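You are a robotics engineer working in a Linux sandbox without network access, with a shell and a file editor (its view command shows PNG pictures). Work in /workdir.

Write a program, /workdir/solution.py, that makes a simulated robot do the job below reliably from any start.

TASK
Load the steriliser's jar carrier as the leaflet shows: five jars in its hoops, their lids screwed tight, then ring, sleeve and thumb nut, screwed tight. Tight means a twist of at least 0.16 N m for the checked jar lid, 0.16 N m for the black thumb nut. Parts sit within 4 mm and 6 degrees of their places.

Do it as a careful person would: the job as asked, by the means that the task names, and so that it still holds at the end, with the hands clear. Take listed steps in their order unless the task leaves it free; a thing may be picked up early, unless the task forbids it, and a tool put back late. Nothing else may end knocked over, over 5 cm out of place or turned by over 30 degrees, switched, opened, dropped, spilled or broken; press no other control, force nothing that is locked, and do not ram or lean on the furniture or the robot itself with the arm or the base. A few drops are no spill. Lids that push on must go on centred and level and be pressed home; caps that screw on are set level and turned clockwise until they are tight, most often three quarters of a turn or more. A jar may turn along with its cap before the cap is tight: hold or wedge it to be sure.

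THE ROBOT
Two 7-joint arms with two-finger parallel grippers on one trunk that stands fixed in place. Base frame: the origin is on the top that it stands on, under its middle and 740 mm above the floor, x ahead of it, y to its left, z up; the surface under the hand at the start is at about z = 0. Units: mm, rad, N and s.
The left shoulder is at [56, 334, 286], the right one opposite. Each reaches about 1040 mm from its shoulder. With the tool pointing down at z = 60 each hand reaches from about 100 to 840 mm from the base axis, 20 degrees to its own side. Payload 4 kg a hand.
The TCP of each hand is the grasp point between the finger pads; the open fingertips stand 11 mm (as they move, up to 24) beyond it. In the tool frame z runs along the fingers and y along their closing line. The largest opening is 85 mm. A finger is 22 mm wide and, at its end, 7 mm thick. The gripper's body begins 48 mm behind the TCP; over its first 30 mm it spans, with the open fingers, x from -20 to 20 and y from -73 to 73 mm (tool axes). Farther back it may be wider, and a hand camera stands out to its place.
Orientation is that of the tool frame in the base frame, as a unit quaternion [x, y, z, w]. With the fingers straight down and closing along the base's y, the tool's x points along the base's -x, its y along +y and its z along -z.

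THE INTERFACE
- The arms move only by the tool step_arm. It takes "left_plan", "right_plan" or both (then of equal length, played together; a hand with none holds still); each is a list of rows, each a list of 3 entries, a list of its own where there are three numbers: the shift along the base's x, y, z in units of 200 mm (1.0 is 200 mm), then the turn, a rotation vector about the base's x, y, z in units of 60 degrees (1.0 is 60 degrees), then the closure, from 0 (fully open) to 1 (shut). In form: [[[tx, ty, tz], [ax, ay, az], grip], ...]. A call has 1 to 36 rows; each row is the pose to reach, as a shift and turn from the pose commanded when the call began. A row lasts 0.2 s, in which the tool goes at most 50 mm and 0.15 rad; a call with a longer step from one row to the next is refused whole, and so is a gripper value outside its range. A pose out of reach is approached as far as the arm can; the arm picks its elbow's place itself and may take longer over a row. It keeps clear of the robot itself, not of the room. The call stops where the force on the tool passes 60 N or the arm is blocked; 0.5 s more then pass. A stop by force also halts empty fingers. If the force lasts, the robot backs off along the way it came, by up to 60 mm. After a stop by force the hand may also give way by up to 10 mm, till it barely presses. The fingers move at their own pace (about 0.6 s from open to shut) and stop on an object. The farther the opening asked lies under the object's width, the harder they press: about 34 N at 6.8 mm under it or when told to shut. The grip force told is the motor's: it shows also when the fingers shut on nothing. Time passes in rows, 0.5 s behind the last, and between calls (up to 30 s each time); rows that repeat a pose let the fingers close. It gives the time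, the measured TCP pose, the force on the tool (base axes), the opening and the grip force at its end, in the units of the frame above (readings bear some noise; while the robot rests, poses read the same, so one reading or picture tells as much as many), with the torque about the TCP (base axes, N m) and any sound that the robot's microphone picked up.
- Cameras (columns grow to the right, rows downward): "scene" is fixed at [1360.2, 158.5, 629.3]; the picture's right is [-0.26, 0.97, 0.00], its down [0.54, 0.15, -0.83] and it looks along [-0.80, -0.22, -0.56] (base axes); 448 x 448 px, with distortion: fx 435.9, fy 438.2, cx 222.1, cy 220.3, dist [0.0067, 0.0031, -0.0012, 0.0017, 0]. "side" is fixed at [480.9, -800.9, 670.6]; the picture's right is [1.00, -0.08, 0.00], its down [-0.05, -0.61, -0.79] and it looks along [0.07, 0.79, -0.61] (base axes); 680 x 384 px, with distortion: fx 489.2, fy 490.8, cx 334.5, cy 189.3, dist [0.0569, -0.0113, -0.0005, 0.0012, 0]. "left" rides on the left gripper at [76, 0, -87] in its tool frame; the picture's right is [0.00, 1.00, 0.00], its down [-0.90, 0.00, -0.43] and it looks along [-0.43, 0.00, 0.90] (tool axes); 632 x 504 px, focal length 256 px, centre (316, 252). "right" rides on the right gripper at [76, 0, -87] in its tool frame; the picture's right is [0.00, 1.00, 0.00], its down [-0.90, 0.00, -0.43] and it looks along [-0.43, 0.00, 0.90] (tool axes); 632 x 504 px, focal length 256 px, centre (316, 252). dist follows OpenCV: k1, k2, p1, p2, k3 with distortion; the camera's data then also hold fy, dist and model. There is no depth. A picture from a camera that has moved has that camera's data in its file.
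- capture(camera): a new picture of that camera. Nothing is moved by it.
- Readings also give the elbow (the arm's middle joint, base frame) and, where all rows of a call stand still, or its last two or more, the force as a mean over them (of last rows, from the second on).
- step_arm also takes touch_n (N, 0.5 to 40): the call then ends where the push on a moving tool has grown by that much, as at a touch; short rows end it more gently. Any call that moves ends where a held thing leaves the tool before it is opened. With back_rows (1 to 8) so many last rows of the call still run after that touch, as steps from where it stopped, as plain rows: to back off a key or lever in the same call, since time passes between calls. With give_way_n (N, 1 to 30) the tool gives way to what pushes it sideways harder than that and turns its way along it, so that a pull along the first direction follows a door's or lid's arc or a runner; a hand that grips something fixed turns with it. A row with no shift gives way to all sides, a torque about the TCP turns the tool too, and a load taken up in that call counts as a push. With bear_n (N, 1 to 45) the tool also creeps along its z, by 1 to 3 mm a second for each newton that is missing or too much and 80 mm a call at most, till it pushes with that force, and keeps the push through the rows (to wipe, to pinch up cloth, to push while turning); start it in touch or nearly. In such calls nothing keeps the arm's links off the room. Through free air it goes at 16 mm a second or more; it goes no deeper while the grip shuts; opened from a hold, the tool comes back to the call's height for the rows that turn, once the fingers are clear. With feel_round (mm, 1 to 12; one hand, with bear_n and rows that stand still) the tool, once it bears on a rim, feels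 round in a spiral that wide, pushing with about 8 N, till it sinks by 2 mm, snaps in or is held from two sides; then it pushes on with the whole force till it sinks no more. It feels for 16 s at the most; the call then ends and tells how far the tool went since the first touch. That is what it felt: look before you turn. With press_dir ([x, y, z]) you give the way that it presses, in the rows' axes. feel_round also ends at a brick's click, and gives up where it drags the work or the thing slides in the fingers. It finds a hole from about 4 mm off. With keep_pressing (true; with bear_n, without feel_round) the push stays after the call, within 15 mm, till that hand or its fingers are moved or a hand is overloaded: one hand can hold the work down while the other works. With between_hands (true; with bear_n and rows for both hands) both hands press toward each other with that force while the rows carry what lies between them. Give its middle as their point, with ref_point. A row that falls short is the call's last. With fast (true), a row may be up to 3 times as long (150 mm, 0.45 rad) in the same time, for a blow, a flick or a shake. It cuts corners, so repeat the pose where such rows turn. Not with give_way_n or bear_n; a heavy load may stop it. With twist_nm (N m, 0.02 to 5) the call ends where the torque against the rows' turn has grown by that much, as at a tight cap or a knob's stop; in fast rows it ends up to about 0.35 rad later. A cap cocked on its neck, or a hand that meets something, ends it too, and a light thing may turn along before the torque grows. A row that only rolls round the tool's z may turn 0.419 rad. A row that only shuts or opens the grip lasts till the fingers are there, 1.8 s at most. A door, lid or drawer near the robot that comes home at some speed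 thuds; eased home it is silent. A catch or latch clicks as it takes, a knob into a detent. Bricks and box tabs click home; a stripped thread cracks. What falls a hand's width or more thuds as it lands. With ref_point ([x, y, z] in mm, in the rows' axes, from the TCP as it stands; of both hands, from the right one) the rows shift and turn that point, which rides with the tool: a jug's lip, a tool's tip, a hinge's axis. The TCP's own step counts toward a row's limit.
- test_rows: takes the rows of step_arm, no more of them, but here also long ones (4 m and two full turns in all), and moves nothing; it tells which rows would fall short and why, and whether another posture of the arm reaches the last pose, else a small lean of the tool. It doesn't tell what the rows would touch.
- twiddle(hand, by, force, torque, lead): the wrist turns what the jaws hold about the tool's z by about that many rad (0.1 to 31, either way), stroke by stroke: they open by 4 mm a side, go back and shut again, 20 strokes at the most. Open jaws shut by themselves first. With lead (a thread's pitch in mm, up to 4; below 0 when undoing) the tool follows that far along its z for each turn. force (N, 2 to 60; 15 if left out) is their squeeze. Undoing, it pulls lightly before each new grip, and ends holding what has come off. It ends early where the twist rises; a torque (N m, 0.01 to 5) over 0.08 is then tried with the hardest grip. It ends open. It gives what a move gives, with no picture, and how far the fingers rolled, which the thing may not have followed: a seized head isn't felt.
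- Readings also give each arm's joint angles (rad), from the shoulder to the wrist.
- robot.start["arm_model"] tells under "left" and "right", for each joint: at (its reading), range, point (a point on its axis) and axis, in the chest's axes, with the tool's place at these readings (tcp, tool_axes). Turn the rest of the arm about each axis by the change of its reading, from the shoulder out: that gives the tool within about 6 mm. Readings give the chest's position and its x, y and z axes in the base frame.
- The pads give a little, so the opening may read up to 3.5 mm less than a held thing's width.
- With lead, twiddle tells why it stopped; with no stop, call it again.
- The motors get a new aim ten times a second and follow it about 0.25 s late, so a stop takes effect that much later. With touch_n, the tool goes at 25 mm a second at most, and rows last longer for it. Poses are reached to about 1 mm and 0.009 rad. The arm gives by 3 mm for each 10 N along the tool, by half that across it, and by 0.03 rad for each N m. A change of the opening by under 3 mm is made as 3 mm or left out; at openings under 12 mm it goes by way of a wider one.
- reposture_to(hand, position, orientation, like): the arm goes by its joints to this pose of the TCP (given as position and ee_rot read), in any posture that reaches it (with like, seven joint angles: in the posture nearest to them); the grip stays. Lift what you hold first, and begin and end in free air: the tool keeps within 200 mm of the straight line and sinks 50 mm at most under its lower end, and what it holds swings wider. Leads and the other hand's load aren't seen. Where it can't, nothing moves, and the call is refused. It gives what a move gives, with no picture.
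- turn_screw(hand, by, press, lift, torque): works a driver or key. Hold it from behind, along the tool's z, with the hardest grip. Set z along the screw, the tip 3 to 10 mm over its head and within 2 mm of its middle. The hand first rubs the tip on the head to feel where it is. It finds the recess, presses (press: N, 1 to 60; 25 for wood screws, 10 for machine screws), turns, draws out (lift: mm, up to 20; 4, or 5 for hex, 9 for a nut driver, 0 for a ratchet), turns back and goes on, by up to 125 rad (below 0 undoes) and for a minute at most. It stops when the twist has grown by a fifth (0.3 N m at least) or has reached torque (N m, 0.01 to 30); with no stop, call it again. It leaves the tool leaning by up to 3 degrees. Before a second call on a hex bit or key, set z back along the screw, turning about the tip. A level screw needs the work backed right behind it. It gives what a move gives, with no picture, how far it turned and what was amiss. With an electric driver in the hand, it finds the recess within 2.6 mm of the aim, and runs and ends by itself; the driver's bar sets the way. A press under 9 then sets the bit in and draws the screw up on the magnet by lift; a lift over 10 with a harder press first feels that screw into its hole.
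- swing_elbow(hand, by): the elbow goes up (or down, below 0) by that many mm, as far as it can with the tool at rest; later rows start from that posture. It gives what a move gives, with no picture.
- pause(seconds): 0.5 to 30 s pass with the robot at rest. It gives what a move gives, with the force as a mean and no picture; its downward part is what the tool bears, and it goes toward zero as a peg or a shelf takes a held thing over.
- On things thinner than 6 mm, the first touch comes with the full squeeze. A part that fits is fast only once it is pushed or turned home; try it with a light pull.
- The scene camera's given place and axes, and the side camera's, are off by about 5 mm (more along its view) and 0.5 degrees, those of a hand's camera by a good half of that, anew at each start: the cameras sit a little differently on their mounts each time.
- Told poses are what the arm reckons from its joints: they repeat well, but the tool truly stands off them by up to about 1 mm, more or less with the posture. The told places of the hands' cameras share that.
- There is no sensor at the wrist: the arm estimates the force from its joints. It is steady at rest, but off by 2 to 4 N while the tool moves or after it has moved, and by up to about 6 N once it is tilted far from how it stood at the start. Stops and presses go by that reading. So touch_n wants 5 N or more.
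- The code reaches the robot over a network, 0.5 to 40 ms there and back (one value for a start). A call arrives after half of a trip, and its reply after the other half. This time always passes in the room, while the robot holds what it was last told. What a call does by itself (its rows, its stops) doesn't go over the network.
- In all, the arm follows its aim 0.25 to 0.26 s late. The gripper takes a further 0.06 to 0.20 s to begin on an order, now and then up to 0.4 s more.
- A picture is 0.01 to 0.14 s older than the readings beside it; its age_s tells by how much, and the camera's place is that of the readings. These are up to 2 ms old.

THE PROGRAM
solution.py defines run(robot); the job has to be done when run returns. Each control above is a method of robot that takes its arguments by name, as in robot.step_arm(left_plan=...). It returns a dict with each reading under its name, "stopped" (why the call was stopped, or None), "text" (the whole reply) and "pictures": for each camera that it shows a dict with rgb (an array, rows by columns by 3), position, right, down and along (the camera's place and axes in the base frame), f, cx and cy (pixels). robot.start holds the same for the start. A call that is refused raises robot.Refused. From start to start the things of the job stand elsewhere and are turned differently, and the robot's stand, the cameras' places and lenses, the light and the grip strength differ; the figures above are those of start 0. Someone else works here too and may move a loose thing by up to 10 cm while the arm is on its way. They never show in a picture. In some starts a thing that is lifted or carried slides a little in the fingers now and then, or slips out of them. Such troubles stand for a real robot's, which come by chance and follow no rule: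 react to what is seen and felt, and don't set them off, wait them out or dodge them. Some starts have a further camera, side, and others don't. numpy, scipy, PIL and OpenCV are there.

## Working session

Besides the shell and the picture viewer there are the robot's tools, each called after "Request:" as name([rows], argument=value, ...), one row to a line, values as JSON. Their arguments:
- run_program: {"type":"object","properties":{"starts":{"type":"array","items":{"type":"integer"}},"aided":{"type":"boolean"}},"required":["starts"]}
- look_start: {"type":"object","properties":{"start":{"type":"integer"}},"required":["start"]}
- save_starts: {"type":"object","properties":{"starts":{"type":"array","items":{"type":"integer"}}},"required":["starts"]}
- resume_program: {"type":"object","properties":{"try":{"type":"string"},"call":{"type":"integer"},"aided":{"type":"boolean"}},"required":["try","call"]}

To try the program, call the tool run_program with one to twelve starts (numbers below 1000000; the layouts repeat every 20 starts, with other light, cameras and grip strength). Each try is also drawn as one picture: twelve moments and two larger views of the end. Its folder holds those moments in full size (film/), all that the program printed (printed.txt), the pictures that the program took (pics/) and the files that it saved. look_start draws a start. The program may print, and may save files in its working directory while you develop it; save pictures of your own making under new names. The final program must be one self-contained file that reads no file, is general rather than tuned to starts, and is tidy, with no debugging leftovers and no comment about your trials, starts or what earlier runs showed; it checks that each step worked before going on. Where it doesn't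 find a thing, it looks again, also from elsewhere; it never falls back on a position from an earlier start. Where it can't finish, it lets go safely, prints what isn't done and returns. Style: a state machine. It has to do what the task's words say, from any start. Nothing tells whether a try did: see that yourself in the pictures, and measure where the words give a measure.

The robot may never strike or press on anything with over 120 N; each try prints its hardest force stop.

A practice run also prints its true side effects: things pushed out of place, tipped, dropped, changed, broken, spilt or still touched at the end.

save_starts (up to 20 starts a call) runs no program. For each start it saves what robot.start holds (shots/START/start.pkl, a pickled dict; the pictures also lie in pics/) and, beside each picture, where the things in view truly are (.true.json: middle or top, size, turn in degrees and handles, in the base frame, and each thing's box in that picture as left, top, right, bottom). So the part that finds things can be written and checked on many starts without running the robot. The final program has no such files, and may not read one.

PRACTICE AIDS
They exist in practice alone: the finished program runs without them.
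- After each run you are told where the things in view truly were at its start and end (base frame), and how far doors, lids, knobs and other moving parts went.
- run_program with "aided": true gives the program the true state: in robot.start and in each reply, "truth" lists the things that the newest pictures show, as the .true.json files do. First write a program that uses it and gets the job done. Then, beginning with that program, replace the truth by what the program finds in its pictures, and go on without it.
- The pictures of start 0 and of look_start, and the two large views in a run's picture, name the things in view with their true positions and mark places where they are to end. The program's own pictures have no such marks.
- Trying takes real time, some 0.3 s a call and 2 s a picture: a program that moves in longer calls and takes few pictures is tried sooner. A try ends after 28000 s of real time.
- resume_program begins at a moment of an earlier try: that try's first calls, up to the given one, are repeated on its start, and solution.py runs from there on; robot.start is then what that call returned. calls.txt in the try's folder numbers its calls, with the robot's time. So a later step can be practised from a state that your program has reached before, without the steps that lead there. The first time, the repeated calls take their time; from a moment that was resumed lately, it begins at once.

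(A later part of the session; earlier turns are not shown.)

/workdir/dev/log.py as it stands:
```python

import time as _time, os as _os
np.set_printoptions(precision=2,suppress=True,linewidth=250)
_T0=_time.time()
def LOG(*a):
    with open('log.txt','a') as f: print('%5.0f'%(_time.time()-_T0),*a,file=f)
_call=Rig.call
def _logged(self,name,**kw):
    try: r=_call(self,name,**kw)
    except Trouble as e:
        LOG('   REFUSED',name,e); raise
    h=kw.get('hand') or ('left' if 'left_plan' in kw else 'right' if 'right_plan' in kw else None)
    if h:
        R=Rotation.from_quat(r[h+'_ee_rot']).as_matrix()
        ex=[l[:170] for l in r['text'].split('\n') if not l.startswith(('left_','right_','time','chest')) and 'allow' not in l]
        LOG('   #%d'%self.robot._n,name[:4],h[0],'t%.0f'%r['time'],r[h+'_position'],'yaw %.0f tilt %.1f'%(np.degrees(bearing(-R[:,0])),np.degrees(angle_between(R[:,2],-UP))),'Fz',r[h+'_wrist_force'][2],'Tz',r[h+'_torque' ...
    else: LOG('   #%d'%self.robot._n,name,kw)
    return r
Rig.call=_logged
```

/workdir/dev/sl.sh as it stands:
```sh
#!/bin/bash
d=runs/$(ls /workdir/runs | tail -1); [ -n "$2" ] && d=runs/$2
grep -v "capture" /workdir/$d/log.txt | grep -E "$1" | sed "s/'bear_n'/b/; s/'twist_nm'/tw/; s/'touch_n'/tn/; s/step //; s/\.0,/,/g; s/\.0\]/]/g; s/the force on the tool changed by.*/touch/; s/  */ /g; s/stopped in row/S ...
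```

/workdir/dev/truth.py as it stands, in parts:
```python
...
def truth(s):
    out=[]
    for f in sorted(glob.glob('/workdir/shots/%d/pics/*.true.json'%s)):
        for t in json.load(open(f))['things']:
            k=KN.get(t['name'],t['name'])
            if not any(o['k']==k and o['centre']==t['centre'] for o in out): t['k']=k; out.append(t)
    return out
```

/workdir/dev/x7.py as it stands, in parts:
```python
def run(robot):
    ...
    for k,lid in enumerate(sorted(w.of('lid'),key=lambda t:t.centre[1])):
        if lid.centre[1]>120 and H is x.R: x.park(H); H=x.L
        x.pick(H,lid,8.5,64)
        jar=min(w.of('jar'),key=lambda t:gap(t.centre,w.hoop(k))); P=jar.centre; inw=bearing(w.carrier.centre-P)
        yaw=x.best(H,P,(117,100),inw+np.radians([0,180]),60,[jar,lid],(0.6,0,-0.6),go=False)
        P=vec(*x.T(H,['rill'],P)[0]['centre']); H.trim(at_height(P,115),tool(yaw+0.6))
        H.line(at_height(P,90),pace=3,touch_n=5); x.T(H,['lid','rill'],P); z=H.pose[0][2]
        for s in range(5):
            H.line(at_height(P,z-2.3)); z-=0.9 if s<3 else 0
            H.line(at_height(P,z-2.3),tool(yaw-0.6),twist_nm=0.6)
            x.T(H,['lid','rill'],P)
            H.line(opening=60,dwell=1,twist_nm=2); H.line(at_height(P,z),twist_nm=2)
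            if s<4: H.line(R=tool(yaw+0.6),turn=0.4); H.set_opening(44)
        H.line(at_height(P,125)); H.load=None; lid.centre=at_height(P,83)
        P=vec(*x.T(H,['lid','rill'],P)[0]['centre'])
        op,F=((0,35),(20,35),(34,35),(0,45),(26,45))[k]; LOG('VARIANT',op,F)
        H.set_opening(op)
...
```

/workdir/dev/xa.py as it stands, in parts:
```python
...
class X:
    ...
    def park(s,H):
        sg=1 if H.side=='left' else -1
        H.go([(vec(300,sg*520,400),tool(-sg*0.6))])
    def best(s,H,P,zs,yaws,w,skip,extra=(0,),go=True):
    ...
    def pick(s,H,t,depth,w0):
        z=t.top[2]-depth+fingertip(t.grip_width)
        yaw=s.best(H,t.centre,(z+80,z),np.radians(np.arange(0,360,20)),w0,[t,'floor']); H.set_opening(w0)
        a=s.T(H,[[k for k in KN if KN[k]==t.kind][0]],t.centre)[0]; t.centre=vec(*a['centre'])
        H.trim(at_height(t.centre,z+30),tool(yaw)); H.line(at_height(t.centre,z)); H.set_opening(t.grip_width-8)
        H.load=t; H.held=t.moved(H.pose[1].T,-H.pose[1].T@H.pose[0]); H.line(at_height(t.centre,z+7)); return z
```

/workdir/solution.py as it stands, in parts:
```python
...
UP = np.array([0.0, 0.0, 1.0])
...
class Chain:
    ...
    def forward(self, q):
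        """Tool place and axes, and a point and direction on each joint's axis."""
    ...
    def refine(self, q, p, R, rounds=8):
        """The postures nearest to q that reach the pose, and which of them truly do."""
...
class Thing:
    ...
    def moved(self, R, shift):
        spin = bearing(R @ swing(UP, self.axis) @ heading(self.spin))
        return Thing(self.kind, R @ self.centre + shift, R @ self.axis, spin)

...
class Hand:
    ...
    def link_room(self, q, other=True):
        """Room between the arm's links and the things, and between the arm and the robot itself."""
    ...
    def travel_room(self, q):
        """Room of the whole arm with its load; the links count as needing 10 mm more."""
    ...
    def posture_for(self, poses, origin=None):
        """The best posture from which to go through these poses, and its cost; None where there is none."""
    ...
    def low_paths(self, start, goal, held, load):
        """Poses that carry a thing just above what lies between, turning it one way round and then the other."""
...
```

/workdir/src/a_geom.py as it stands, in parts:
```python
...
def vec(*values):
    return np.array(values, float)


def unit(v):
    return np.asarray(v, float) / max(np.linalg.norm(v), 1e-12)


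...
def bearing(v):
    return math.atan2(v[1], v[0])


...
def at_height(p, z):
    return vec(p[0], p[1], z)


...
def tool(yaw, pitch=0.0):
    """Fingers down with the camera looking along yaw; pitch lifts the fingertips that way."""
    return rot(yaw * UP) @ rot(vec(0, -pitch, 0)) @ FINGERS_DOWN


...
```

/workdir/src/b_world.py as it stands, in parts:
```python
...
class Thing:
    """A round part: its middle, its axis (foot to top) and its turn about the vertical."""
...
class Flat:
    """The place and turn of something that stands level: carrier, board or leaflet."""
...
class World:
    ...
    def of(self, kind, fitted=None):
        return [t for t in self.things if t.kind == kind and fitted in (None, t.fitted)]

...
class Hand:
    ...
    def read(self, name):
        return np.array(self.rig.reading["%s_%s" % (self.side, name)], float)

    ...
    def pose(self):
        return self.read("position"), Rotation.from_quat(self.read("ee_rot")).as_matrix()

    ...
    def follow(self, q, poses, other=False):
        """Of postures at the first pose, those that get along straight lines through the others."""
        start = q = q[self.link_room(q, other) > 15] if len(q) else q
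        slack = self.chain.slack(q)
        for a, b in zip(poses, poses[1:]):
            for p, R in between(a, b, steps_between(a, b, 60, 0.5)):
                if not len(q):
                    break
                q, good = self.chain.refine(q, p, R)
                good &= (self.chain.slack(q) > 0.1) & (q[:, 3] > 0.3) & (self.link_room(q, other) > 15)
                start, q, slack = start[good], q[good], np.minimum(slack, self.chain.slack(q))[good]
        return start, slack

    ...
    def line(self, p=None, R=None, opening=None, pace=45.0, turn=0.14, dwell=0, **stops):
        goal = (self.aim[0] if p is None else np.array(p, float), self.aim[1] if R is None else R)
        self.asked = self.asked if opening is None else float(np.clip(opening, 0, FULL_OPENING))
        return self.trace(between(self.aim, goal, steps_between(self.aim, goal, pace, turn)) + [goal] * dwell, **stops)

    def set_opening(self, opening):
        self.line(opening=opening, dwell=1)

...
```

```bash
cd /workdir; dev/sl.sh "." | tail -56 | cut -c1-200
```

```text
 4 TRUTH [('tes jar', [687, -343, 45], -146, 0, [12, 78])]
 5 #6 r t99 [687.3, -343.4, 103.4] yaw -40 tilt 0.1 Fz 2.2 Tz 0.03 w 75.2 0.0 
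 5 #7 r t100 [686.9, -343, 102.9] yaw -40 tilt 0.1 Fz 2.1 Tz 0.04 w 75.2 0.1 
 6 #8 r t101 [686.7, -342.7, 72.8] yaw -40 tilt 0.1 Fz 1.2 Tz 0.03 w 75.2 0.1 
 10 #9 r t102 [687.1, -342.6, 72.7] yaw -40 tilt 0.0 Fz 1.3 Tz 0.11 w 54.0 33.5 
 11 #10 r t103 [686.3, -342.6, 79.6] yaw -40 tilt 0.1 Fz -2.0 Tz -0.07 w 54.0 33.4 
 11 best (4.975075256951303, np.float64(-1.2391837689159755), 5.35562819051302)
 11 path 25 [[678, -335, 80], [655, -271, 80], [645, -189, 80], [655, -111, 90], [655, -28, 90], [626, 49, 90], [565, 93, 98], [500, 60, 116], [476, 16, 116]]
 18 #11 r t109 [475.6, 16.6, 115.7] yaw -71 tilt 0.2 Fz -1.4 Tz 0.06 w 54.0 33.2 
 20 #12 r t110 [475.4, 16.6, 115.7] yaw -71 tilt 0.2 Fz -1.3 Tz 0.12 w 54.0 33.2 
 20 TRUTH [('tes jar', [475, 17, 88], -177, 0, [55, 121])]
 24 #14 r t112 [475.7, 16.6, 80.9] yaw -71 tilt 0.2 Fz 0.7 Tz 0.03 w 54.0 33.9 {tn: 6} STOP 9 : touch
 25 #15 r t113 [475.7, 16.6, 81] yaw -71 tilt 0.2 Fz 2.8 Tz -0.05 w 66.4 0.0 
 26 #16 r t114 [474.5, 16.5, 149.7] yaw -71 tilt 0.3 Fz 0.0 Tz -0.03 w 66.4 0.1 
 26 TRUTH [('tes jar', [476, 17, 53], -177, 0, [20, 86])]
 26 best (1.3302410092625263, np.float64(3.839724354387525), 12.656558546933184)
 29 #18 repo r t118 [650, -72.7, 114.3] yaw -140 tilt 0.2 Fz 0.1 Tz 0.02 w 66.4 0.1 
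 30 #19 r t119 [649.9, -72.6, 114.1] yaw -140 tilt 0.2 Fz 0.2 Tz 0.03 w 63.1 0.1 
 30 TRUTH [('jar lid', [650, -72, 17], -16, 0, [12, 23])]
 31 #21 r t120 [650.5, -72, 63.7] yaw -140 tilt 0.2 Fz 2.0 Tz 0.05 w 63.1 0.1 
 32 #22 r t120 [650.1, -72.2, 64.4] yaw -140 tilt 0.2 Fz 1.7 Tz 0.08 w 63.1 0.1 
 32 #23 r t121 [649.1, -71.7, 34.5] yaw -140 tilt 0.2 Fz 1.7 Tz -0.12 w 63.1 0.1 
 36 #24 r t123 [649.2, -71.7, 34.5] yaw -140 tilt 0.2 Fz 2.3 Tz -0.15 w 52.4 33.0 
 38 #25 r t124 [649.6, -71.6, 41.3] yaw -140 tilt 0.2 Fz 0.2 Tz 0.04 w 51.9 32.8 
 38 best (2.178493598971044, np.float64(3.156743009464563), 9.667603284697854)
 38 path 21 [[650, -84, 42], [622, -140, 66], [569, -186, 42], [488, -202, 42], [410, -179, 42], [390, -129, 95], [420, -72, 116]]
 44 #26 r t129 [430.4, -47, 117] yaw -145 tilt 0.2 Fz 1.4 Tz 0.03 w 51.9 32.7 
 44 TRUTH [('tes jar', [431, -47, 53], 111, 0, [20, 86])]
 45 #28 r t129 [430.2, -46.9, 115.1] yaw -145 tilt 0.2 Fz 1.6 Tz 0.13 w 51.9 32.6 
 46 #29 r t130 [431.9, -47.4, 115.2] yaw -145 tilt 0.1 Fz 1.7 Tz 0.09 w 51.9 32.3 
 47 #30 r t131 [430.1, -46.9, 115.1] yaw -145 tilt 0.2 Fz 1.2 Tz 0.09 w 51.9 32.3 
 48 #31 r t132 [430.8, -46.8, 114.6] yaw -145 tilt 0.2 Fz 0.2 Tz 0.13 w 51.9 32.6 
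 51 #32 r t133 [430.9, -46.9, 102.1] yaw -145 tilt 0.3 Fz 2.6 Tz 0.09 w 51.9 32.9 {tn: 5} STOP 6 : touch
 52 TRUTH [('jar lid', [431, -47, 85], -17, 0, [80, 91]), ('tes jar', [431, -47, 53], 111, 0, [20, 86])]
 54 #34 r t134 [431.1, -46.9, 102.1] yaw -145 tilt 0.4 Fz 6.3 Tz 0.12 w 51.9 32.7 
 61 #35 r t136 [431.8, -47.3, 101.6] yaw 147 tilt 0.4 Fz 4.8 Tz 0.16 w 51.9 32.5 {tw: 0.6}
 62 TRUTH [('jar lid', [432, -47, 85], -86, 0, [80, 90]), ('tes jar', [432, -47, 53], 84, 0, [20, 86])]
 65 #37 r t138 [431.6, -47.4, 101.5] yaw 147 tilt 0.3 Fz 0.7 Tz 0.16 w 60.1 0.1 {tw: 2}
 65 #38 r t139 [431.6, -47.4, 101.6] yaw 147 tilt 0.3 Fz 0.7 Tz 0.15 w 60.1 0.0 {tw: 2}
 66 #39 r t140 [431.3, -47.1, 101.6] yaw -144 tilt 0.1 Fz -0.2 Tz 0.0 w 60.1 0.0 
 69 #40 r t142 [431.3, -46.9, 101.7] yaw -144 tilt 0.1 Fz -0.3 Tz 0.0 w 52.4 33.1 
 71 #41 r t143 [431.4, -46.8, 101.7] yaw -144 tilt 0.1 Fz 3.7 Tz 0.0 w 52.4 33.5 
 77 #42 r t145 [431.6, -46.7, 100.8] yaw 147 tilt 0.1 Fz 8.4 Tz 0.06 w 52.4 33.3 {tw: 0.6}
 78 TRUTH [('jar lid', [432, -47, 84], -154, 0, [79, 89]), ('tes jar', [432, -47, 53], 83, 0, [20, 86])]
 81 #44 r t147 [431.6, -46.7, 100.8] yaw 147 tilt 0.1 Fz 2.0 Tz 0.07 w 60.3 0.1 {tw: 2}
 81 #45 r t148 [431.6, -46.7, 100.8] yaw 147 tilt 0.1 Fz 2.1 Tz 0.07 w 60.3 0.0 {tw: 2}
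 82 #46 r t149 [431.4, -47.2, 100.6] yaw -144 tilt 0.2 Fz 1.4 Tz -0.01 w 60.3 0.0 
 86 #47 r t151 [431.5, -47.2, 100.7] yaw -145 tilt 0.2 Fz 2.1 Tz 0.11 w 51.7 33.2 
 87 #48 r t152 [431.6, -47, 100.7] yaw -145 tilt 0.2 Fz 6.2 Tz 0.12 w 51.7 32.7 
 94 #49 r t154 [431.6, -46.6, 100.1] yaw 147 tilt 0.3 Fz 6.0 Tz 0.1 w 51.7 33.2 {tw: 0.6}
 95 TRUTH [('jar lid', [432, -47, 83], 137, 0, [78, 89]), ('tes jar', [432, -47, 53], 83, 0, [20, 86])]
 97 #51 r t156 [431.4, -46.9, 100] yaw 147 tilt 0.2 Fz 0.3 Tz 0.11 w 60.8 0.0 {tw: 2}
 98 #52 r t156 [431.4, -46.9, 100.1] yaw 147 tilt 0.2 Fz 0.3 Tz 0.11 w 60.8 0.1 {tw: 2}
 99 #53 r t158 [432.1, -47.2, 99.4] yaw -144 tilt 0.1 Fz 1.1 Tz 0.07 w 60.8 0.1 
 101 #54 r t159 [431.1, -47.5, 99.7] yaw -144 tilt 0.1 Fz 1.3 Tz 0.02 w 51.7 33.2 
 103 #55 r t160 [432.2, -47.2, 99.9] yaw -144 tilt 0.1 Fz 4.5 Tz 0.02 w 51.7 33.0 
```

```bash
cd /workdir; sed -i 's/H.line(at_height(P,z-2.3)); z-=/H.line(at_height(P,z-2.3),twist_nm=2); z-=/; s/H.trim(/H.line(/g' dev/x7.py dev/xa.py; cat src/a_geom.py src/b_world.py dev/log.py dev/xa.py dev/x7.py > solution.py; sed -n 82,85p runs/012_start2/calls.txt
```

```text
82 113.1 s step_arm
83 114.0 s step_arm
84 114.0 s capture
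85 117.7 s reposture_to
```

Request:
resume_program(try="012_start2", call=83, aided=true)

```text
start 2: the program crashed; ended at 296 s after 151 calls; force stops 0; side effects: none; picture: runs/013_start2/film.png
truly, at the start (base frame, mm): jar carrier middle [497.0, -46.0, 92.0], turned 91.0 degrees; small rillettes jar middle [501.0, -232.0, 45.0], turned -100.0 degrees; small rillettes jar middle [698.0, -251.0, 45.0], turned -104.0 degrees; small rillettes jar middle [687.0, -343.0, 45.0], turned -146.0 degrees; small rillettes jar middle [541.0, -355.0, 45.0], turned -153.0 degrees; small rillettes jar middle [672.0, -166.0, 45.0], turned -97.0 degrees; clamping ring middle [527.0, 161.0, 23.0], turned 91.0 degrees; wooden sleeve middle [451.0, 264.0, 32.0], turned -75.0 degrees; checked jar lid middle [650.0, -72.0, 17.0], turned -16.0 degrees; checked jar lid middle [665.0, 3.0, 17.0], turned 91.0 degrees; checked jar lid middle [664.0, 88.0, 17.0], turned 91.0 degrees; checked jar lid middle [662.0, 173.0, 17.0], turned 91.0 degrees; checked jar lid middle [685.0, 346.0, 5.0], turned 111.0 degrees; black thumb nut middle [614.0, 359.0, 9.0], turned 176.0 degrees; jar board middle [532.0, -45.0, 13.0], turned 91.0 degrees; leaflet middle [211.0, 17.0, 133.0], turned 82.0 degrees
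truly, at the end (base frame, mm): jar carrier middle [497.0, -46.0, 92.0], turned 91.0 degrees; small rillettes jar middle [429.0, -47.0, 53.0], turned -45.0 degrees; small rillettes jar middle [552.0, -84.0, 53.0], turned -9.0 degrees; small rillettes jar middle [476.0, 17.0, 53.0], turned -177.0 degrees; small rillettes jar middle [551.0, -6.0, 53.0], turned -107.0 degrees; small rillettes jar middle [476.0, -109.0, 53.0], turned -173.0 degrees; clamping ring middle [527.0, 161.0, 23.0], turned 91.0 degrees; wooden sleeve middle [451.0, 264.0, 32.0], turned -75.0 degrees; checked jar lid middle [429.0, -47.0, 83.0], turned -7.0 degrees; checked jar lid middle [476.0, -109.0, 83.0], turned -98.0 degrees; checked jar lid middle [664.0, 88.0, 17.0], turned 91.0 degrees; checked jar lid middle [662.0, 173.0, 17.0], turned 91.0 degrees; checked jar lid middle [685.0, 346.0, 5.0], turned 111.0 degrees; black thumb nut middle [614.0, 359.0, 9.0], turned 176.0 degrees; jar board middle [532.0, -45.0, 13.0], turned 91.0 degrees; leaflet middle [211.0, 17.0, 133.0], turned 82.0 degrees
Traceback (most recent call last):
  File "solution.py", line 725, in run
    x.pick(H,lid,8.5,64)
    ~~~~~~^^^^^^^^^^^^^^
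  File "solution.py", line 703, in pick
    yaw=s.best(H,t.centre,(z+80,z),np.radians(np.arange(0,360,20)),w0,[t,'floor']); H.set_opening(w0)
  File "solution.py", line 695, in best
    if go: H.go(c[0][3]); return c[0][1]
           ~~~~^^^^^^^^^
  File "solution.py", line 605, in go
    raise Trouble("the %s hand cannot reach there" % self.side)
<run_path>.Trouble: the right hand cannot reach there
```

```bash
cd /workdir; dev/sl.sh "TRUTH|VARIANT|AIR|PRESSED|tw: 0.[68]|twist_nm': 0.[68]|touch_n" | sed "s/('jar lid', /L/; s/('tes jar', /J/; s/TRUTH//; s/ tilt [0-9.]*//" | cut -c1-150 | head -70; dev/sl.sh "." | grep -B1 AIR | grep -v AIR | cut -c1-100
```

```text
 26  [L[650, -72, 17], -16, 0, [12, 23])]
 37  [J[431, -47, 53], 111, 0, [20, 86])]
 42 #13 r t130 [431, -47.1, 102.2] yaw -145 Fz 2.5 Tz 0.03 w 51.9 32.5 {tn: 5} STOP 7 : touch
 42  [L[431, -47, 85], -19, 0, [80, 91]), J[431, -47, 53], 111, 0, [20, 86])]
 51 #16 r t133 [431.5, -46.5, 101.4] yaw 147 Fz 8.6 Tz 0.1 w 51.9 32.5 {tw: 0.6}
 52  [L[432, -47, 85], -87, 0, [79, 90]), J[432, -47, 53], 103, 0, [20, 86])]
 66 #23 r t141 [431.6, -46.7, 100.3] yaw 147 Fz 5.3 Tz 0.03 w 52.4 33.5 {tw: 0.6}
 67  [L[432, -47, 84], -156, 0, [79, 89]), J[432, -47, 53], 100, 0, [20, 86])]
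 83 #30 r t150 [431.4, -46.9, 99.3] yaw 147 Fz 5.6 Tz 0.12 w 51.9 33.0 {tw: 0.6}
 84  [L[432, -47, 83], 135, 0, [78, 89]), J[432, -47, 53], 86, 0, [20, 86])]
 98 #37 r t158 [431.5, -47.2, 99.2] yaw 147 Fz 5.4 Tz 0.08 w 51.7 33.0 {tw: 0.6}
 99  [L[431, -47, 83], 66, 0, [78, 89]), J[431, -47, 53], 26, 0, [20, 86])]
 114 #44 r t167 [431.4, -46.7, 99] yaw 147 Fz 6.0 Tz 0.02 w 52.4 33.6 {tw: 0.6}
 115  [L[431, -47, 83], -3, 0, [78, 89]), J[431, -47, 53], -42, 0, [20, 86])]
 119  [L[431, -47, 83], -3, 0, [78, 89]), J[431, -47, 53], -42, 0, [20, 86])]
 119 VARIANT 0 35
 123 AIR
 126 #54 r t177 [431.3, -46.7, 112.6] yaw -162 Fz 2.4 Tz 0.06 w 0.0 24.0 {tn: 6} STOP 4 : touch
 132 #56 r t180 [432.1, -44.9, 111.7] yaw 164 Fz 22.6 Tz 0.19 w 0.0 24.0 {tw: 0.8}
 132 PRESSED
 133  [L[431, -46, 83], -5, 0, [78, 88]), J[431, -46, 53], -43, 0, [20, 86])]
 137 AIR
 141 #62 r t187 [432.1, -46.6, 112.4] yaw -162 Fz 0.8 Tz 0.13 w 0.0 23.8 {tn: 6} STOP 5 : touch
 148 #64 r t190 [432, -45.7, 111.9] yaw 164 Fz 23.4 Tz 0.11 w 0.0 23.7 {tw: 0.8}
 148 PRESSED
 148  [L[430, -48, 83], -6, 0, [78, 88]), J[430, -48, 53], -43, 0, [20, 86])]
 153 AIR
 157 #70 r t197 [431.3, -46.5, 112.5] yaw -162 Fz 1.7 Tz 0.14 w 0.0 23.3 {tn: 6} STOP 5 : touch
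 164 #72 r t200 [432.6, -45.6, 111.8] yaw 164 Fz 21.6 Tz 0.1 w 0.0 23.5 {tw: 0.8}
 164 PRESSED
 164  [L[430, -47, 83], -7, 0, [78, 88]), J[430, -47, 53], -45, 0, [20, 86])]
 168  [L[429, -48, 83], -7, 0, [78, 88]), J[429, -48, 53], -45, 0, [20, 86]), ('carrier', [497, -46, 92], 91, 0, [12, 171])]
 174  [L[666, 3, 17], 91, 0, [12, 23])]
 186  [J[478, -108, 53], -14, 0, [20, 86])]
 191 #89 r t222 [477.4, -108.2, 101.8] yaw -73 Fz 2.4 Tz 0.19 w 52.4 33.2 {tn: 5} STOP 7 : touch
 191  [L[477, -108, 85], -101, 0, [80, 91]), J[477, -108, 53], -14, 0, [20, 86])]
 199 #92 r t225 [478, -107.6, 101] yaw -141 Fz 5.6 Tz 0.24 w 52.4 33.2 {tw: 0.6}
 200  [L[478, -108, 85], -170, 0, [79, 90]), J[478, -108, 53], -14, 0, [20, 86])]
 217 #99 r t234 [479.4, -108.2, 100.3] yaw -141 Fz 5.4 Tz 0.05 w 51.9 32.3 {tw: 0.6}
 217  [L[479, -108, 84], 121, 0, [79, 89]), J[479, -108, 53], -15, 0, [20, 86])]
 234 #106 r t242 [478.7, -107.4, 99] yaw -141 Fz 4.8 Tz -0.03 w 51.9 33.1 {tw: 0.6}
 235  [L[478, -108, 83], 53, 0, [78, 89]), J[478, -108, 53], -41, 0, [20, 86])]
 252 #113 r t251 [478.4, -107.8, 99.1] yaw -141 Fz 5.3 Tz 0.04 w 51.9 33.8 {tw: 0.6}
 252  [L[478, -108, 83], -16, 0, [78, 88]), J[478, -108, 53], -97, 0, [20, 86])]
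 269 #120 r t260 [478.5, -108.2, 99] yaw -141 Fz 6.0 Tz 0.06 w 52.4 33.4 {tw: 0.6}
 269  [L[479, -108, 83], -85, 0, [78, 89]), J[479, -108, 53], -165, 0, [20, 86])]
 274  [L[479, -108, 83], -85, 0, [78, 88]), J[479, -108, 53], -165, 0, [20, 86])]
 274 VARIANT 20 35
 277 AIR
 280 #130 r t270 [479.9, -108, 112.5] yaw -90 Fz 3.4 Tz 0.1 w 20.4 0.3 {tn: 6} STOP 4 : touch
 289 #132 r t274 [480.8, -105.5, 111.7] yaw -124 Fz 20.4 Tz 0.06 w 21.6 3.3 {tw: 0.8}
 289 PRESSED
 290  [L[478, -108, 83], -90, 0, [78, 88]), J[478, -108, 53], -166, 0, [20, 86])]
 295 AIR
 299 #138 r t281 [478.8, -107.8, 112.4] yaw -90 Fz 2.8 Tz 0.09 w 20.4 0.1 {tn: 6} STOP 5 : touch
 307 #140 r t284 [480.8, -106.4, 112] yaw -124 Fz 19.4 Tz 0.01 w 16.4 0.8 {tw: 0.8}
 307 PRESSED
 308  [L[477, -108, 83], -91, 0, [78, 88]), J[477, -108, 53], -166, 0, [20, 86])]
 313 AIR
 316 #146 r t291 [479.5, -108, 112.6] yaw -90 Fz 1.3 Tz 0.21 w 20.0 0.4 {tn: 6} STOP 4 : touch
 324 #148 r t294 [480.7, -106.4, 111.7] yaw -124 Fz 21.4 Tz 0.26 w 20.9 1.5 {tw: 0.8}
 324 PRESSED
 324  [L[477, -108, 83], -98, 0, [78, 88]), J[477, -108, 53], -173, 0, [20, 86])]
 328  [L[476, -109, 83], -98, 0, [78, 88]), J[476, -109, 53], -173, 0, [20, 86]), ('carrier', [497, -46, 92], 91, 0, [12, 171])]
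 123 #52 r t175 [430.9, -47.2, 117.3] yaw 164 tilt 0.1 Fz 1.7 Tz 0.04 w 0.0 27.1 
--
 137 #60 r t184 [431.8, -46.4, 117.7] yaw 164 tilt 0.1 Fz 0.9 Tz 0.06 w 0.0 27.8 
--
 153 #68 r t194 [431.2, -46.7, 117.9] yaw 164 tilt 0.0 Fz 0.5 Tz 0.02 w 0.0 27.6 
--
 277 #128 r t268 [479.6, -107.4, 118.1] yaw -124 tilt 0.3 Fz 1.9 Tz 0.06 w 20.4 0.1 
--
 295 #136 r t278 [478.8, -108.3, 117.7] yaw -124 tilt 0.3 Fz 1.2 Tz 0.06 w 20.4 0.1 
--
 313 #144 r t289 [479.1, -108, 117.8] yaw -125 tilt 0.1 Fz 1.5 Tz 0.16 w 20.0 0.0 
```

```bash
cd /workdir; cat > dev/x8.py <<'E'
def press_twist(x,H,P,yaw,op,F):
    LOG('VARIANT',op,F); H.set_opening(op); H.line(at_height(P,118),tool(yaw+0.45),turn=0.14)
    H.line(at_height(P,105),pace=3,touch_n=6); z=H.pose[0][2]; f0=H.read('wrist_force')[2]
    H.line(at_height(P,z-10),pace=4,twist_nm=2); f1=H.read('wrist_force')[2]
    for s in range(3):
        f=H.read('wrist_force')[2]
        H.line(H.aim[0]+vec(*(P-H.pose[0])[:2],-(F-f)*0.42),pace=4,twist_nm=2)
        H.line(R=tool(yaw+0.15-0.3*s),turn=0.08,twist_nm=0.9); t0=H.read('torque')[2]
        x.T(H,['lid','rill'],P)
        if s>=1:
            H.line(opening=op-(4 if s==1 else 0),dwell=1,twist_nm=2); LOG('DIFF %.2f'%(t0-H.read('torque')[2]))
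    H.line(at_height(P,120),pace=10,twist_nm=2)
    H.line(at_height(P,170)); x.T(H,['lid','rill','carr'],P)
def run(robot):
    T=robot.capture(camera='scene')['truth']; x=X(robot,T); w=x.w; H=x.R
    w.leaflet=Flat(211,17,np.radians(82)); LOG(w.things)
    w.things=[t for t in w.things if t.kind!='jar' and t.centre[2]<70]+[Thing('jar',(*p,53)) for p in ((429,-47),(476,-109),(552,-84),(551,-6),(476,17))]
    w.things+=[Thing('lid',(*p,83)) for p in ((429,-47),(476,-109))]
    for k in (1,0):
        P=w.of('jar')[k].centre; inw=bearing(w.carrier.centre-P)
        yaw=x.best(H,P,(150,110),inw+np.radians([0,180]),40,w.things,(0.45,0,-0.45))
        press_twist(x,H,P,yaw,*((36,40),(32,40))[k])
    x.park(H); H=x.L
    for k,lid in zip((2,3,4),sorted([l for l in w.of('lid') if l.centre[2]<70],key=lambda t:t.centre[1])):
        x.pick(H,lid,8.5,64)
        jar=w.of('jar')[k]; P=jar.centre; inw=bearing(w.carrier.centre-P)
        yaw=x.best(H,P,(117,100),inw+np.radians([0,180]),60,[jar,lid],(0.6,0,-0.6),go=False)
        P=vec(*x.T(H,['rill'],P)[0]['centre']); H.line(at_height(P,115),tool(yaw+0.6))
        H.line(at_height(P,90),pace=3,touch_n=5); x.T(H,['lid','rill'],P); z=H.pose[0][2]
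        for s in range(4):
            H.line(at_height(P,z-3),twist_nm=2); z-=0.9 if s<3 else 0
            H.line(at_height(P,z-3),tool(yaw-0.6),twist_nm=0.6)
            H.line(opening=60,dwell=1,twist_nm=2); H.line(at_height(P,z),twist_nm=2)
            if s<3: H.line(R=tool(yaw+0.6),turn=0.4); H.set_opening(44)
        H.line(at_height(P,125)); H.load=None; lid.centre=at_height(P,83)
        P=vec(*x.T(H,['lid','rill'],P)[0]['centre'])
        press_twist(x,H,P,yaw,*((34,35),(34,45),(38,45))[k-2])
    H.line(at_height(P,260))
E
cat src/a_geom.py src/b_world.py dev/log.py dev/xa.py dev/x8.py > solution.py; tail -2 runs/013_start2/calls.txt
```

```text
233 296.1 s step_arm
234 296.1 s capture
```

Request:
resume_program(try="013_start2", call=233, aided=true)

```text
start 2: the program crashed; ended at 362 s after 48 calls; force stops 0; side effects: none; picture: runs/014_start2/film.png
truly, at the start (base frame, mm): jar carrier middle [497.0, -46.0, 92.0], turned 91.0 degrees; small rillettes jar middle [501.0, -232.0, 45.0], turned -100.0 degrees; small rillettes jar middle [698.0, -251.0, 45.0], turned -104.0 degrees; small rillettes jar middle [687.0, -343.0, 45.0], turned -146.0 degrees; small rillettes jar middle [541.0, -355.0, 45.0], turned -153.0 degrees; small rillettes jar middle [672.0, -166.0, 45.0], turned -97.0 degrees; clamping ring middle [527.0, 161.0, 23.0], turned 91.0 degrees; wooden sleeve middle [451.0, 264.0, 32.0], turned -75.0 degrees; checked jar lid middle [650.0, -72.0, 17.0], turned -16.0 degrees; checked jar lid middle [665.0, 3.0, 17.0], turned 91.0 degrees; checked jar lid middle [664.0, 88.0, 17.0], turned 91.0 degrees; checked jar lid middle [662.0, 173.0, 17.0], turned 91.0 degrees; checked jar lid middle [685.0, 346.0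, 5.0], turned 111.0 degrees; black thumb nut middle [614.0, 359.0, 9.0], turned 176.0 degrees; jar board middle [532.0, -45.0, 13.0], turned 91.0 degrees; leaflet middle [211.0, 17.0, 133.0], turned 82.0 degrees
truly, at the end (base frame, mm): jar carrier middle [497.0, -46.0, 92.0], turned 91.0 degrees; small rillettes jar middle [431.0, -46.0, 53.0], turned -61.0 degrees; small rillettes jar middle [552.0, -84.0, 53.0], turned -9.0 degrees; small rillettes jar middle [476.0, 17.0, 53.0], turned -177.0 degrees; small rillettes jar middle [551.0, -6.0, 53.0], turned -107.0 degrees; small rillettes jar middle [476.0, -110.0, 53.0], turned 160.0 degrees; clamping ring middle [527.0, 161.0, 23.0], turned 91.0 degrees; wooden sleeve middle [451.0, 264.0, 32.0], turned -75.0 degrees; checked jar lid middle [431.0, -46.0, 83.0], turned -36.0 degrees; checked jar lid middle [476.0, -110.0, 83.0], turned -134.0 degrees; checked jar lid middle [665.0, 88.0, 24.0], turned 91.0 degrees; checked jar lid middle [662.0, 173.0, 17.0], turned 91.0 degrees; checked jar lid middle [685.0, 346.0, 5.0], turned 111.0 degrees; black thumb nut middle [614.0, 359.0, 9.0], turned 176.0 degrees; jar board middle [532.0, -45.0, 13.0], turned 91.0 degrees
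Traceback (most recent call last):
  File "solution.py", line 733, in run
    yaw=x.best(H,P,(117,100),inw+np.radians([0,180]),60,[jar,lid],(0.6,0,-0.6),go=False)
  File "solution.py", line 700, in best
    LOG('NO LOW PATH'); H.go(c[0][3]); return c[0][1]
                        ~~~~^^^^^^^^^
  File "solution.py", line 606, in go
    self.travel(q)
    ~~~~~~~~~~~^^^
  File "solution.py", line 578, in travel
    raise Trouble("the %s arm has no free way" % self.side)
<run_path>.Trouble: the left arm has no free way
```

```bash
cd /workdir; dev/sl.sh "." | sed "s/('jar lid', /L/; s/('tes jar', /J/; s/TRUTH//; s/ tilt [0-9.]*//" | cut -c1-130 | tail -n +3 | head -62
```

```text
 286 #3 repo r t299 [476.3, -109.1, 149.8] yaw -82 Fz 1.3 Tz 0.1 w 20.0 0.0 
 286 VARIANT 32 40
 287 #4 r t300 [476.4, -109.1, 149.7] yaw -83 Fz 1.3 Tz 0.1 w 32.1 0.0 
 288 #5 r t301 [476, -108.9, 118.1] yaw -82 Fz 0.6 Tz 0.06 w 32.1 0.0 
 290 #6 r t302 [475.4, -109.3, 111.9] yaw -82 Fz 1.5 Tz 0.03 w 32.1 0.1 {tn: 6} STOP 5 : touch
 294 #7 r t304 [478.1, -107.5, 111.2] yaw -82 Fz 17.7 Tz 0.05 w 33.6 3.0 {tw: 2}
 296 #8 r t305 [477, -107.5, 111.2] yaw -82 Fz 35.1 Tz -0.02 w 29.5 6.6 {tw: 2}
 300 #9 r t307 [477.1, -107.1, 111.1] yaw -99 Fz 36.3 Tz 0.27 w 29.5 5.6 {tw: 0.9}
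 300  [L[478, -108, 83], -113, 0, [78, 88]), J[478, -108, 53], -180, 0, [20, 86])]
 302 #11 r t307 [476.9, -107.2, 111] yaw -100 Fz 37.4 Tz 0.18 w 30.0 6.8 {tw: 2}
 305 #12 r t309 [477.9, -108.2, 110.8] yaw -117 Fz 39.4 Tz 0.28 w 30.0 5.6 {tw: 0.9}
 305  [L[479, -109, 83], -127, 0, [78, 88]), J[479, -109, 53], 166, 0, [20, 86])]
 308 #14 r t310 [478, -108.3, 111.2] yaw -117 Fz 38.8 Tz -0.02 w 26.0 6.7 {tw: 2}
 308 DIFF 0.30
 310 #15 r t310 [477.5, -108.2, 111.1] yaw -117 Fz 39.3 Tz -0.02 w 26.5 8.1 {tw: 2}
 313 #16 r t312 [477.9, -108.7, 111] yaw -134 Fz 40.0 Tz 0.17 w 26.0 5.3 {tw: 0.9}
 313  [L[478, -110, 83], -134, 0, [78, 88]), J[478, -110, 53], 160, 0, [20, 86])]
 317 #18 r t314 [479.1, -108.8, 112.5] yaw -134 Fz 1.8 Tz 0.02 w 32.1 0.0 {tw: 2}
 317 DIFF 0.15
 319 #19 r t316 [476.5, -108.6, 119.6] yaw -134 Fz 0.4 Tz -0.05 w 32.3 0.1 {tw: 2}
 320 #20 r t317 [476.7, -109.3, 170] yaw -134 Fz 1.3 Tz -0.09 w 32.3 0.0 
 321  [L[476, -110, 83], -134, 0, [78, 88]), J[476, -110, 53], 160, 0, [20, 86]), ('carrier', [497, -46, 92], 91, 0, [12, 171])]
 321 best (1.3195600486751153, np.float64(3.1562974759676448), 19.291894879050624)
 322 #22 repo r t319 [429.2, -46.3, 150] yaw -154 Fz 0.5 Tz -0.01 w 32.3 0.0 
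 322 VARIANT 36 40
 322 #23 r t320 [429.1, -46.8, 150] yaw -153 Fz 1.1 Tz 0.01 w 36.4 0.1 
 323 #24 r t320 [429.2, -47.1, 118] yaw -154 Fz 0.8 Tz 0.11 w 36.4 0.1 
 325 #25 r t322 [428.8, -46.4, 111.6] yaw -153 Fz 2.6 Tz 0.06 w 36.4 0.1 {tn: 6} STOP 5 : touch
 330 #26 r t324 [430.1, -46.1, 110.5] yaw -153 Fz 18.1 Tz 0.05 w 39.2 2.3 {tw: 2}
 333 #27 r t326 [430.9, -44.9, 110.7] yaw -153 Fz 35.8 Tz 0.11 w 34.9 6.7 {tw: 2}
 336 #28 r t327 [431.8, -45.1, 110.5] yaw -170 Fz 34.2 Tz 0.3 w 34.9 6.3 {tw: 0.9}
 337  [L[430, -46, 83], -24, 0, [78, 88]), J[430, -46, 53], -52, 0, [20, 86])]
 339 #30 r t328 [431.6, -45.7, 110.4] yaw -170 Fz 38.7 Tz 0.28 w 35.1 8.1 {tw: 2}
 343 #31 r t330 [429.4, -47.7, 102.6] yaw 172 Fz 22.7 Tz 0.11 w 43.3 10.4 {tw: 0.9}
 344  [L[429, -47, 83], -29, 0, [78, 88]), J[429, -47, 53], -55, 0, [20, 86])]
 355 #33 r t335 [429.4, -47.6, 101.3] yaw 172 Fz 22.0 Tz 0.06 w 41.6 11.1 {tw: 2}
 355 DIFF 0.05
 357 #34 r t336 [429.4, -47.4, 94.8] yaw 173 Fz 23.1 Tz 0.09 w 53.2 11.3 {tw: 2}
 360 #35 r t338 [427.6, -48.9, 87.8] yaw 155 Fz 11.8 Tz 0.19 w 62.4 5.5 {tw: 0.9}
 360  [L[429, -48, 83], -35, 0, [78, 88]), J[429, -48, 53], -61, 0, [20, 86])]
 374 #37 r t344 [428.6, -48.3, 96.5] yaw 155 Fz 17.0 Tz 0.09 w 50.4 12.1 {tw: 2}
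 374 DIFF 0.10
 377 #38 r t345 [429, -47.6, 119.4] yaw 155 Fz -1.2 Tz 0.03 w 37.7 0.2 {tw: 2} STOP 4 : the held thing left the tool; the commande
 377 #39 r t346 [429.2, -47.4, 170.4] yaw 155 Fz 0.0 Tz 0.01 w 36.8 0.1 
 378  [L[431, -46, 83], -36, 0, [78, 88]), J[431, -46, 53], -61, 0, [20, 86]), ('carrier', [497, -46, 92], 91, 0, [12, 171])]
 380 #41 repo r t349 [299.5, -520, 400.5] yaw 34 Fz 1.1 Tz 0.0 w 36.8 0.0 
 380 best (2.635187558121639, np.float64(4.537856055185257), 38.63649922657904)
 382 #42 repo l t353 [560.1, 406.9, 303.5] yaw -67 Fz 0.9 Tz 0.17 w 85.3 0.1 
 383 #43 repo l t355 [663.8, 87.9, 114.5] yaw -100 Fz 1.6 Tz 0.02 w 85.3 0.1 
 385 #44 l t357 [663.4, 88.1, 114.4] yaw -100 Fz 0.0 Tz -0.01 w 64.4 0.1 
 385  [L[664, 88, 17], 91, 0, [12, 23])]
 386 #46 l t358 [664.1, 87.9, 65] yaw -100 Fz 2.1 Tz 0.0 w 64.4 0.1 
 387 #47 l t359 [664.6, 87.8, 34.9] yaw -100 Fz 1.8 Tz 0.14 w 64.4 0.0 
 392 #48 l t362 [664.6, 87.8, 34.9] yaw -100 Fz 2.0 Tz 0.15 w 51.7 33.3 
 393 #49 l t362 [664.1, 87.8, 41.6] yaw -100 Fz -0.9 Tz 0.13 w 51.9 0.2 
 393 best (3.328261523822751, np.float64(2.536994063496316), 10.462035929240626)
 394 NO LOW PATH
```

```bash
cd /workdir; cat > dev/off.py <<'E'
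import pickle,sys,time,types,os
sys.path.insert(0,'/workdir/dev'); from truth import truth
os.chdir('/workdir/v')
def setq(H,q,w=None):
    p,R,_,_=H.chain.forward(q); r=dict(H.rig.reading); r[H.side+'_position']=p[0]; r[H.side+'_ee_rot']=Rotation.from_matrix(R[0]).as_quat(); r[H.side+'_joint angles']=np.array(q)
    if w is not None: r[H.side+'_gripper_width']=w
    H.rig.reading=r; H.aim=H.pose
E
python3 - <<'E'
exec(open('/workdir/dev/off.py').read()); exec(open('/workdir/solution.py').read())
st=pickle.load(open('/workdir/shots/2/start.pkl','rb'))
rb=types.SimpleNamespace(start=st); x=X(rb,truth(2)); w=x.w; H=x.L
w.things=[t for t in w.things if t.kind!='jar' and t.centre[1]>50]+[Thing('jar',(*p,53)) for p in ((429,-47),(476,-109),(552,-84),(551,-6),(476,17))]
setq(x.R,x.R.posture_for([(vec(300,-520,400),tool(0.6))])[0])
lid=w.of('lid')[0]; R=tool(np.radians(-100)); p=vec(664,88,35)
q=H.posture_for([(p+UP*80,R),(p,R)])[0]; q=H.chain.refine(q,p+UP*7,R)[0][0]; setq(H,q,52); print(q)
H.load=lid; H.held=lid.moved(R.T,-R.T@p)
P=vec(552,-84,117); y=2.537
poses=[(P,tool(y+.6))]+[(P-UP*17,tool(y+e)) for e in (.6,0,-.6)]
qg=H.posture_for(poses)[0]; print(qg,H.travel_room(qg[None]),H.link_room(qg[None]),H.link_room(qg[None],False))
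for path in H.low_paths(H.aim,poses[0],H.held,lid):
    qq=q[None]
    for a in path:
        qq,g=H.chain.refine(qq,*a); print(a[0].round(),qq[0],g,H.link_room(qq,False))
    break
E
```

```text
[ 0.38  1.07  0.    0.96 -0.    1.12 -1.78]
[ 0.7   0.96 -0.    0.93 -0.    1.25 -0.69] [7.75] [19.17] [19.17]
[658.  75.  42.] [ 0.39  1.07 -0.02  0.96  0.02  1.12 -1.71] [ True] [21.51]
[652.  55.  42.] [ 0.42  1.07 -0.05  0.94  0.04  1.12 -1.63] [ True] [20.47]
[652.  34.  42.] [ 0.43  1.1  -0.07  0.89  0.07  1.16 -1.54] [ True] [18.67]
[652.  14.  42.] [ 0.46  1.13 -0.1   0.82  0.09  1.19 -1.45] [ True] [16.7]
[652.  -7.  42.] [ 0.48  1.16 -0.12  0.75  0.12  1.23 -1.35] [ True] [14.56]
[655. -27.  42.] [ 0.5   1.2  -0.14  0.65  0.14  1.29 -1.24] [ True] [11.89]
[653. -48.  59.] [ 0.53  1.23 -0.16  0.54  0.15  1.38 -1.13] [ True] [7.81]
[646. -62.  82.] [ 0.55  1.22 -0.18  0.49  0.17  1.44 -1.05] [ True] [7.61]
[636. -71. 104.] [ 0.57  1.19 -0.19  0.49  0.17  1.47 -0.99] [ True] [10.01]
[616. -80. 116.] [ 0.58  1.14 -0.21  0.57  0.19  1.44 -0.89] [ True] [12.64]
[596. -84. 116.] [ 0.59  1.08 -0.23  0.69  0.21  1.38 -0.8 ] [ True] [15.01]
[573. -84. 116.] [ 0.59  1.03 -0.25  0.83  0.22  1.31 -0.77] [ True] [17.94]
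[558. -84. 116.] [ 0.6   0.99 -0.25  0.9   0.22  1.27 -0.8 ] [ True] [19.53]
[552. -84. 117.] [ 0.6   0.98 -0.25  0.93  0.22  1.26 -0.81] [ True] [20.18]
```

```bash
cd /workdir; sed -i 's/self.link_room(q, other) > 15/self.link_room(q, other) > 6/g' src/b_world.py; cat > dev/x9.py <<'E'
def press_twist(x,H,P,yaw,op,F):
    LOG('VARIANT',op,F); H.set_opening(op); H.line(at_height(P,118),tool(yaw+0.45),turn=0.14)
    H.line(at_height(P,105),pace=3,touch_n=6); z=H.pose[0][2]; f0=H.read('wrist_force')[2]
    out=unit(at_height(P-H.chain.shoulder,0))
    H.line(at_height(P,z)-14*(UP+0.2*out),pace=4,twist_nm=2)
    for s in range(2):
        f=H.read('wrist_force')[2]
        H.line(H.aim[0]+vec(*(P-H.pose[0])[:2],0)-(F-f)*0.5*(UP+0.2*out),pace=4,twist_nm=2); LOG('F',H.read('wrist_force'))
        H.line(R=tool(yaw+0.15-0.3*s),turn=0.08,twist_nm=0.9); t0=H.read('torque')[2]
        x.T(H,['lid','rill'],P)
    H.line(opening=op-5,dwell=1,twist_nm=2); LOG('DIFF %.2f'%(t0-H.read('torque')[2]))
    H.line(at_height(P,120),pace=10,twist_nm=2)
    H.line(at_height(P,170)); x.T(H,['lid','rill','carr'],P)
def run(robot):
    T=robot.capture(camera='scene')['truth']; x=X(robot,T); w=x.w; H=x.R
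    w.leaflet=Flat(211,17,np.radians(82))
    w.things=[t for t in w.things if t.kind!='jar' and t.centre[2]<70]+[Thing('jar',(*p,53)) for p in ((429,-47),(476,-109),(552,-84),(551,-6),(476,17))]
    w.things+=[Thing('lid',(*p,83)) for p in ((429,-47),(476,-109))]
    x.park(H); H=x.L
    for k,lid in zip((2,3,4),sorted([l for l in w.of('lid') if l.centre[2]<70],key=lambda t:t.centre[1])):
      for attempt in range(3):
        try:
            x.pick(H,lid,8.5,64)
            jar=w.of('jar')[k]; P=jar.centre; inw=bearing(w.carrier.centre-P)
            yaw=x.best(H,P,(117,100),inw+np.radians([0,180]),60,[jar,lid],(0.6,0,-0.6),go=False)
            break
        except Trouble as e:
            LOG('TROUBLE',e); H.load=None; H.set_opening(85); H.line(H.aim[0]+UP*80)
            lid.centre=vec(*x.T(H,['lid'],H.aim[0])[0]['centre'])
      if 1:
        P=vec(*x.T(H,['rill'],P)[0]['centre']); H.line(at_height(P,115),tool(yaw+0.6))
        H.line(at_height(P,90),pace=3,touch_n=5); x.T(H,['lid','rill'],P); z=H.pose[0][2]
        for s in range(4):
            H.line(at_height(P,z-3),twist_nm=2); z-=0.9 if s<3 else 0
            H.line(at_height(P,z-3),tool(yaw-0.6),twist_nm=0.6)
            H.line(opening=60,dwell=1,twist_nm=2); H.line(at_height(P,z),twist_nm=2)
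            if s<3: H.line(R=tool(yaw+0.6),turn=0.4); H.set_opening(44)
        H.line(at_height(P,125)); H.load=None; lid.centre=at_height(P,83)
        P=vec(*x.T(H,['lid','rill'],P)[0]['centre'])
        press_twist(x,H,P,yaw,*((28,40),(30,40),(26,45))[k-2])
    H.line(at_height(P,260))
E
cat src/a_geom.py src/b_world.py dev/log.py dev/xa.py dev/x9.py > solution.py; sed -n 271,274p runs/014_start2/calls.txt
```

```text
271 346.2 s step_arm
272 346.3 s capture
273 349.4 s reposture_to
274 352.6 s reposture_to
```

Request:
resume_program(try="014_start2", call=271, aided=true)

```text
start 2: the program crashed; ended at 428 s after 61 calls; force stops 0; side effects: none; picture: runs/015_start2/film.png
truly, at the start (base frame, mm): jar carrier middle [497.0, -46.0, 92.0], turned 91.0 degrees; small rillettes jar middle [501.0, -232.0, 45.0], turned -100.0 degrees; small rillettes jar middle [698.0, -251.0, 45.0], turned -104.0 degrees; small rillettes jar middle [687.0, -343.0, 45.0], turned -146.0 degrees; small rillettes jar middle [541.0, -355.0, 45.0], turned -153.0 degrees; small rillettes jar middle [672.0, -166.0, 45.0], turned -97.0 degrees; clamping ring middle [527.0, 161.0, 23.0], turned 91.0 degrees; wooden sleeve middle [451.0, 264.0, 32.0], turned -75.0 degrees; checked jar lid middle [650.0, -72.0, 17.0], turned -16.0 degrees; checked jar lid middle [665.0, 3.0, 17.0], turned 91.0 degrees; checked jar lid middle [664.0, 88.0, 17.0], turned 91.0 degrees; checked jar lid middle [662.0, 173.0, 17.0], turned 91.0 degrees; checked jar lid middle [685.0, 346.0, 5.0], turned 111.0 degrees; black thumb nut middle [614.0, 359.0, 9.0], turned 176.0 degrees; jar board middle [532.0, -45.0, 13.0], turned 91.0 degrees; leaflet middle [211.0, 17.0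, 133.0], turned 82.0 degrees
truly, at the end (base frame, mm): jar carrier middle [497.0, -46.0, 92.0], turned 91.0 degrees; small rillettes jar middle [431.0, -46.0, 53.0], turned -61.0 degrees; small rillettes jar middle [551.0, -82.0, 53.0], turned -91.0 degrees; small rillettes jar middle [476.0, 17.0, 53.0], turned -177.0 degrees; small rillettes jar middle [551.0, -6.0, 53.0], turned -107.0 degrees; small rillettes jar middle [476.0, -109.0, 53.0], turned 160.0 degrees; clamping ring middle [527.0, 161.0, 23.0], turned 91.0 degrees; wooden sleeve middle [451.0, 264.0, 32.0], turned -75.0 degrees; checked jar lid middle [431.0, -46.0, 83.0], turned -36.0 degrees; checked jar lid middle [476.0, -109.0, 83.0], turned -134.0 degrees; checked jar lid middle [551.0, -82.0, 83.0], turned 88.0 degrees; checked jar lid middle [662.0, 173.0, 17.0], turned 91.0 degrees; checked jar lid middle [685.0, 346.0, 5.0], turned 111.0 degrees; black thumb nut middle [614.0, 359.0, 9.0], turned 176.0 degrees; jar board middle [532.0, -45.0, 13.0], turned 91.0 degrees; leaflet middle [211.0, 17.0, 133.0], turned 82.0 degrees
Traceback (most recent call last):
  File "solution.py", line 729, in run
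    x.pick(H,lid,8.5,64)
    ~~~~~~^^^^^^^^^^^^^^
  File "solution.py", line 703, in pick
    yaw=s.best(H,t.centre,(z+80,z),np.radians(np.arange(0,360,20)),w0,[t,'floor']); H.set_opening(w0)
  File "solution.py", line 695, in best
    if go: H.go(c[0][3]); return c[0][1]
           ~~~~^^^^^^^^^
  File "solution.py", line 606, in go
    self.travel(q)
    ~~~~~~~~~~~^^^
  File "solution.py", line 578, in travel
    raise Trouble("the %s arm has no free way" % self.side)
<run_path>.Trouble: the left arm has no free way

During handling of the above exception, another exception occurred:

Traceback (most recent call last):
  File "solution.py", line 734, in run
    LOG('TROUBLE',e); H.load=None; H.set_opening(85); H.line(H.aim[0]+UP*80)
                                                      ~~~~~~^^^^^^^^^^^^^^^^
  File "solution.py", line 510, in line
    return self.trace(between(self.aim, goal, steps_between(self.aim, goal, pace, turn)) + [goal] * dwell, **stops)
           ~~~~~~~~~~^^^^^^^^^^^^^^^^^^^^^^^^^^^^^^^^^^^^^^^^^^^^^^^^^^^^^^^^^^^^^^^^^^^^^^^^^^^^^^^^^^^^^^^^^^^^^^
  File "solution.py", line 502, in trace
    raise Trouble("the %s hand did not get where it was sent (%s)" % (self.side, stopped))
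<run_path>.Trouble: the left hand did not get where it was sent (None)
```

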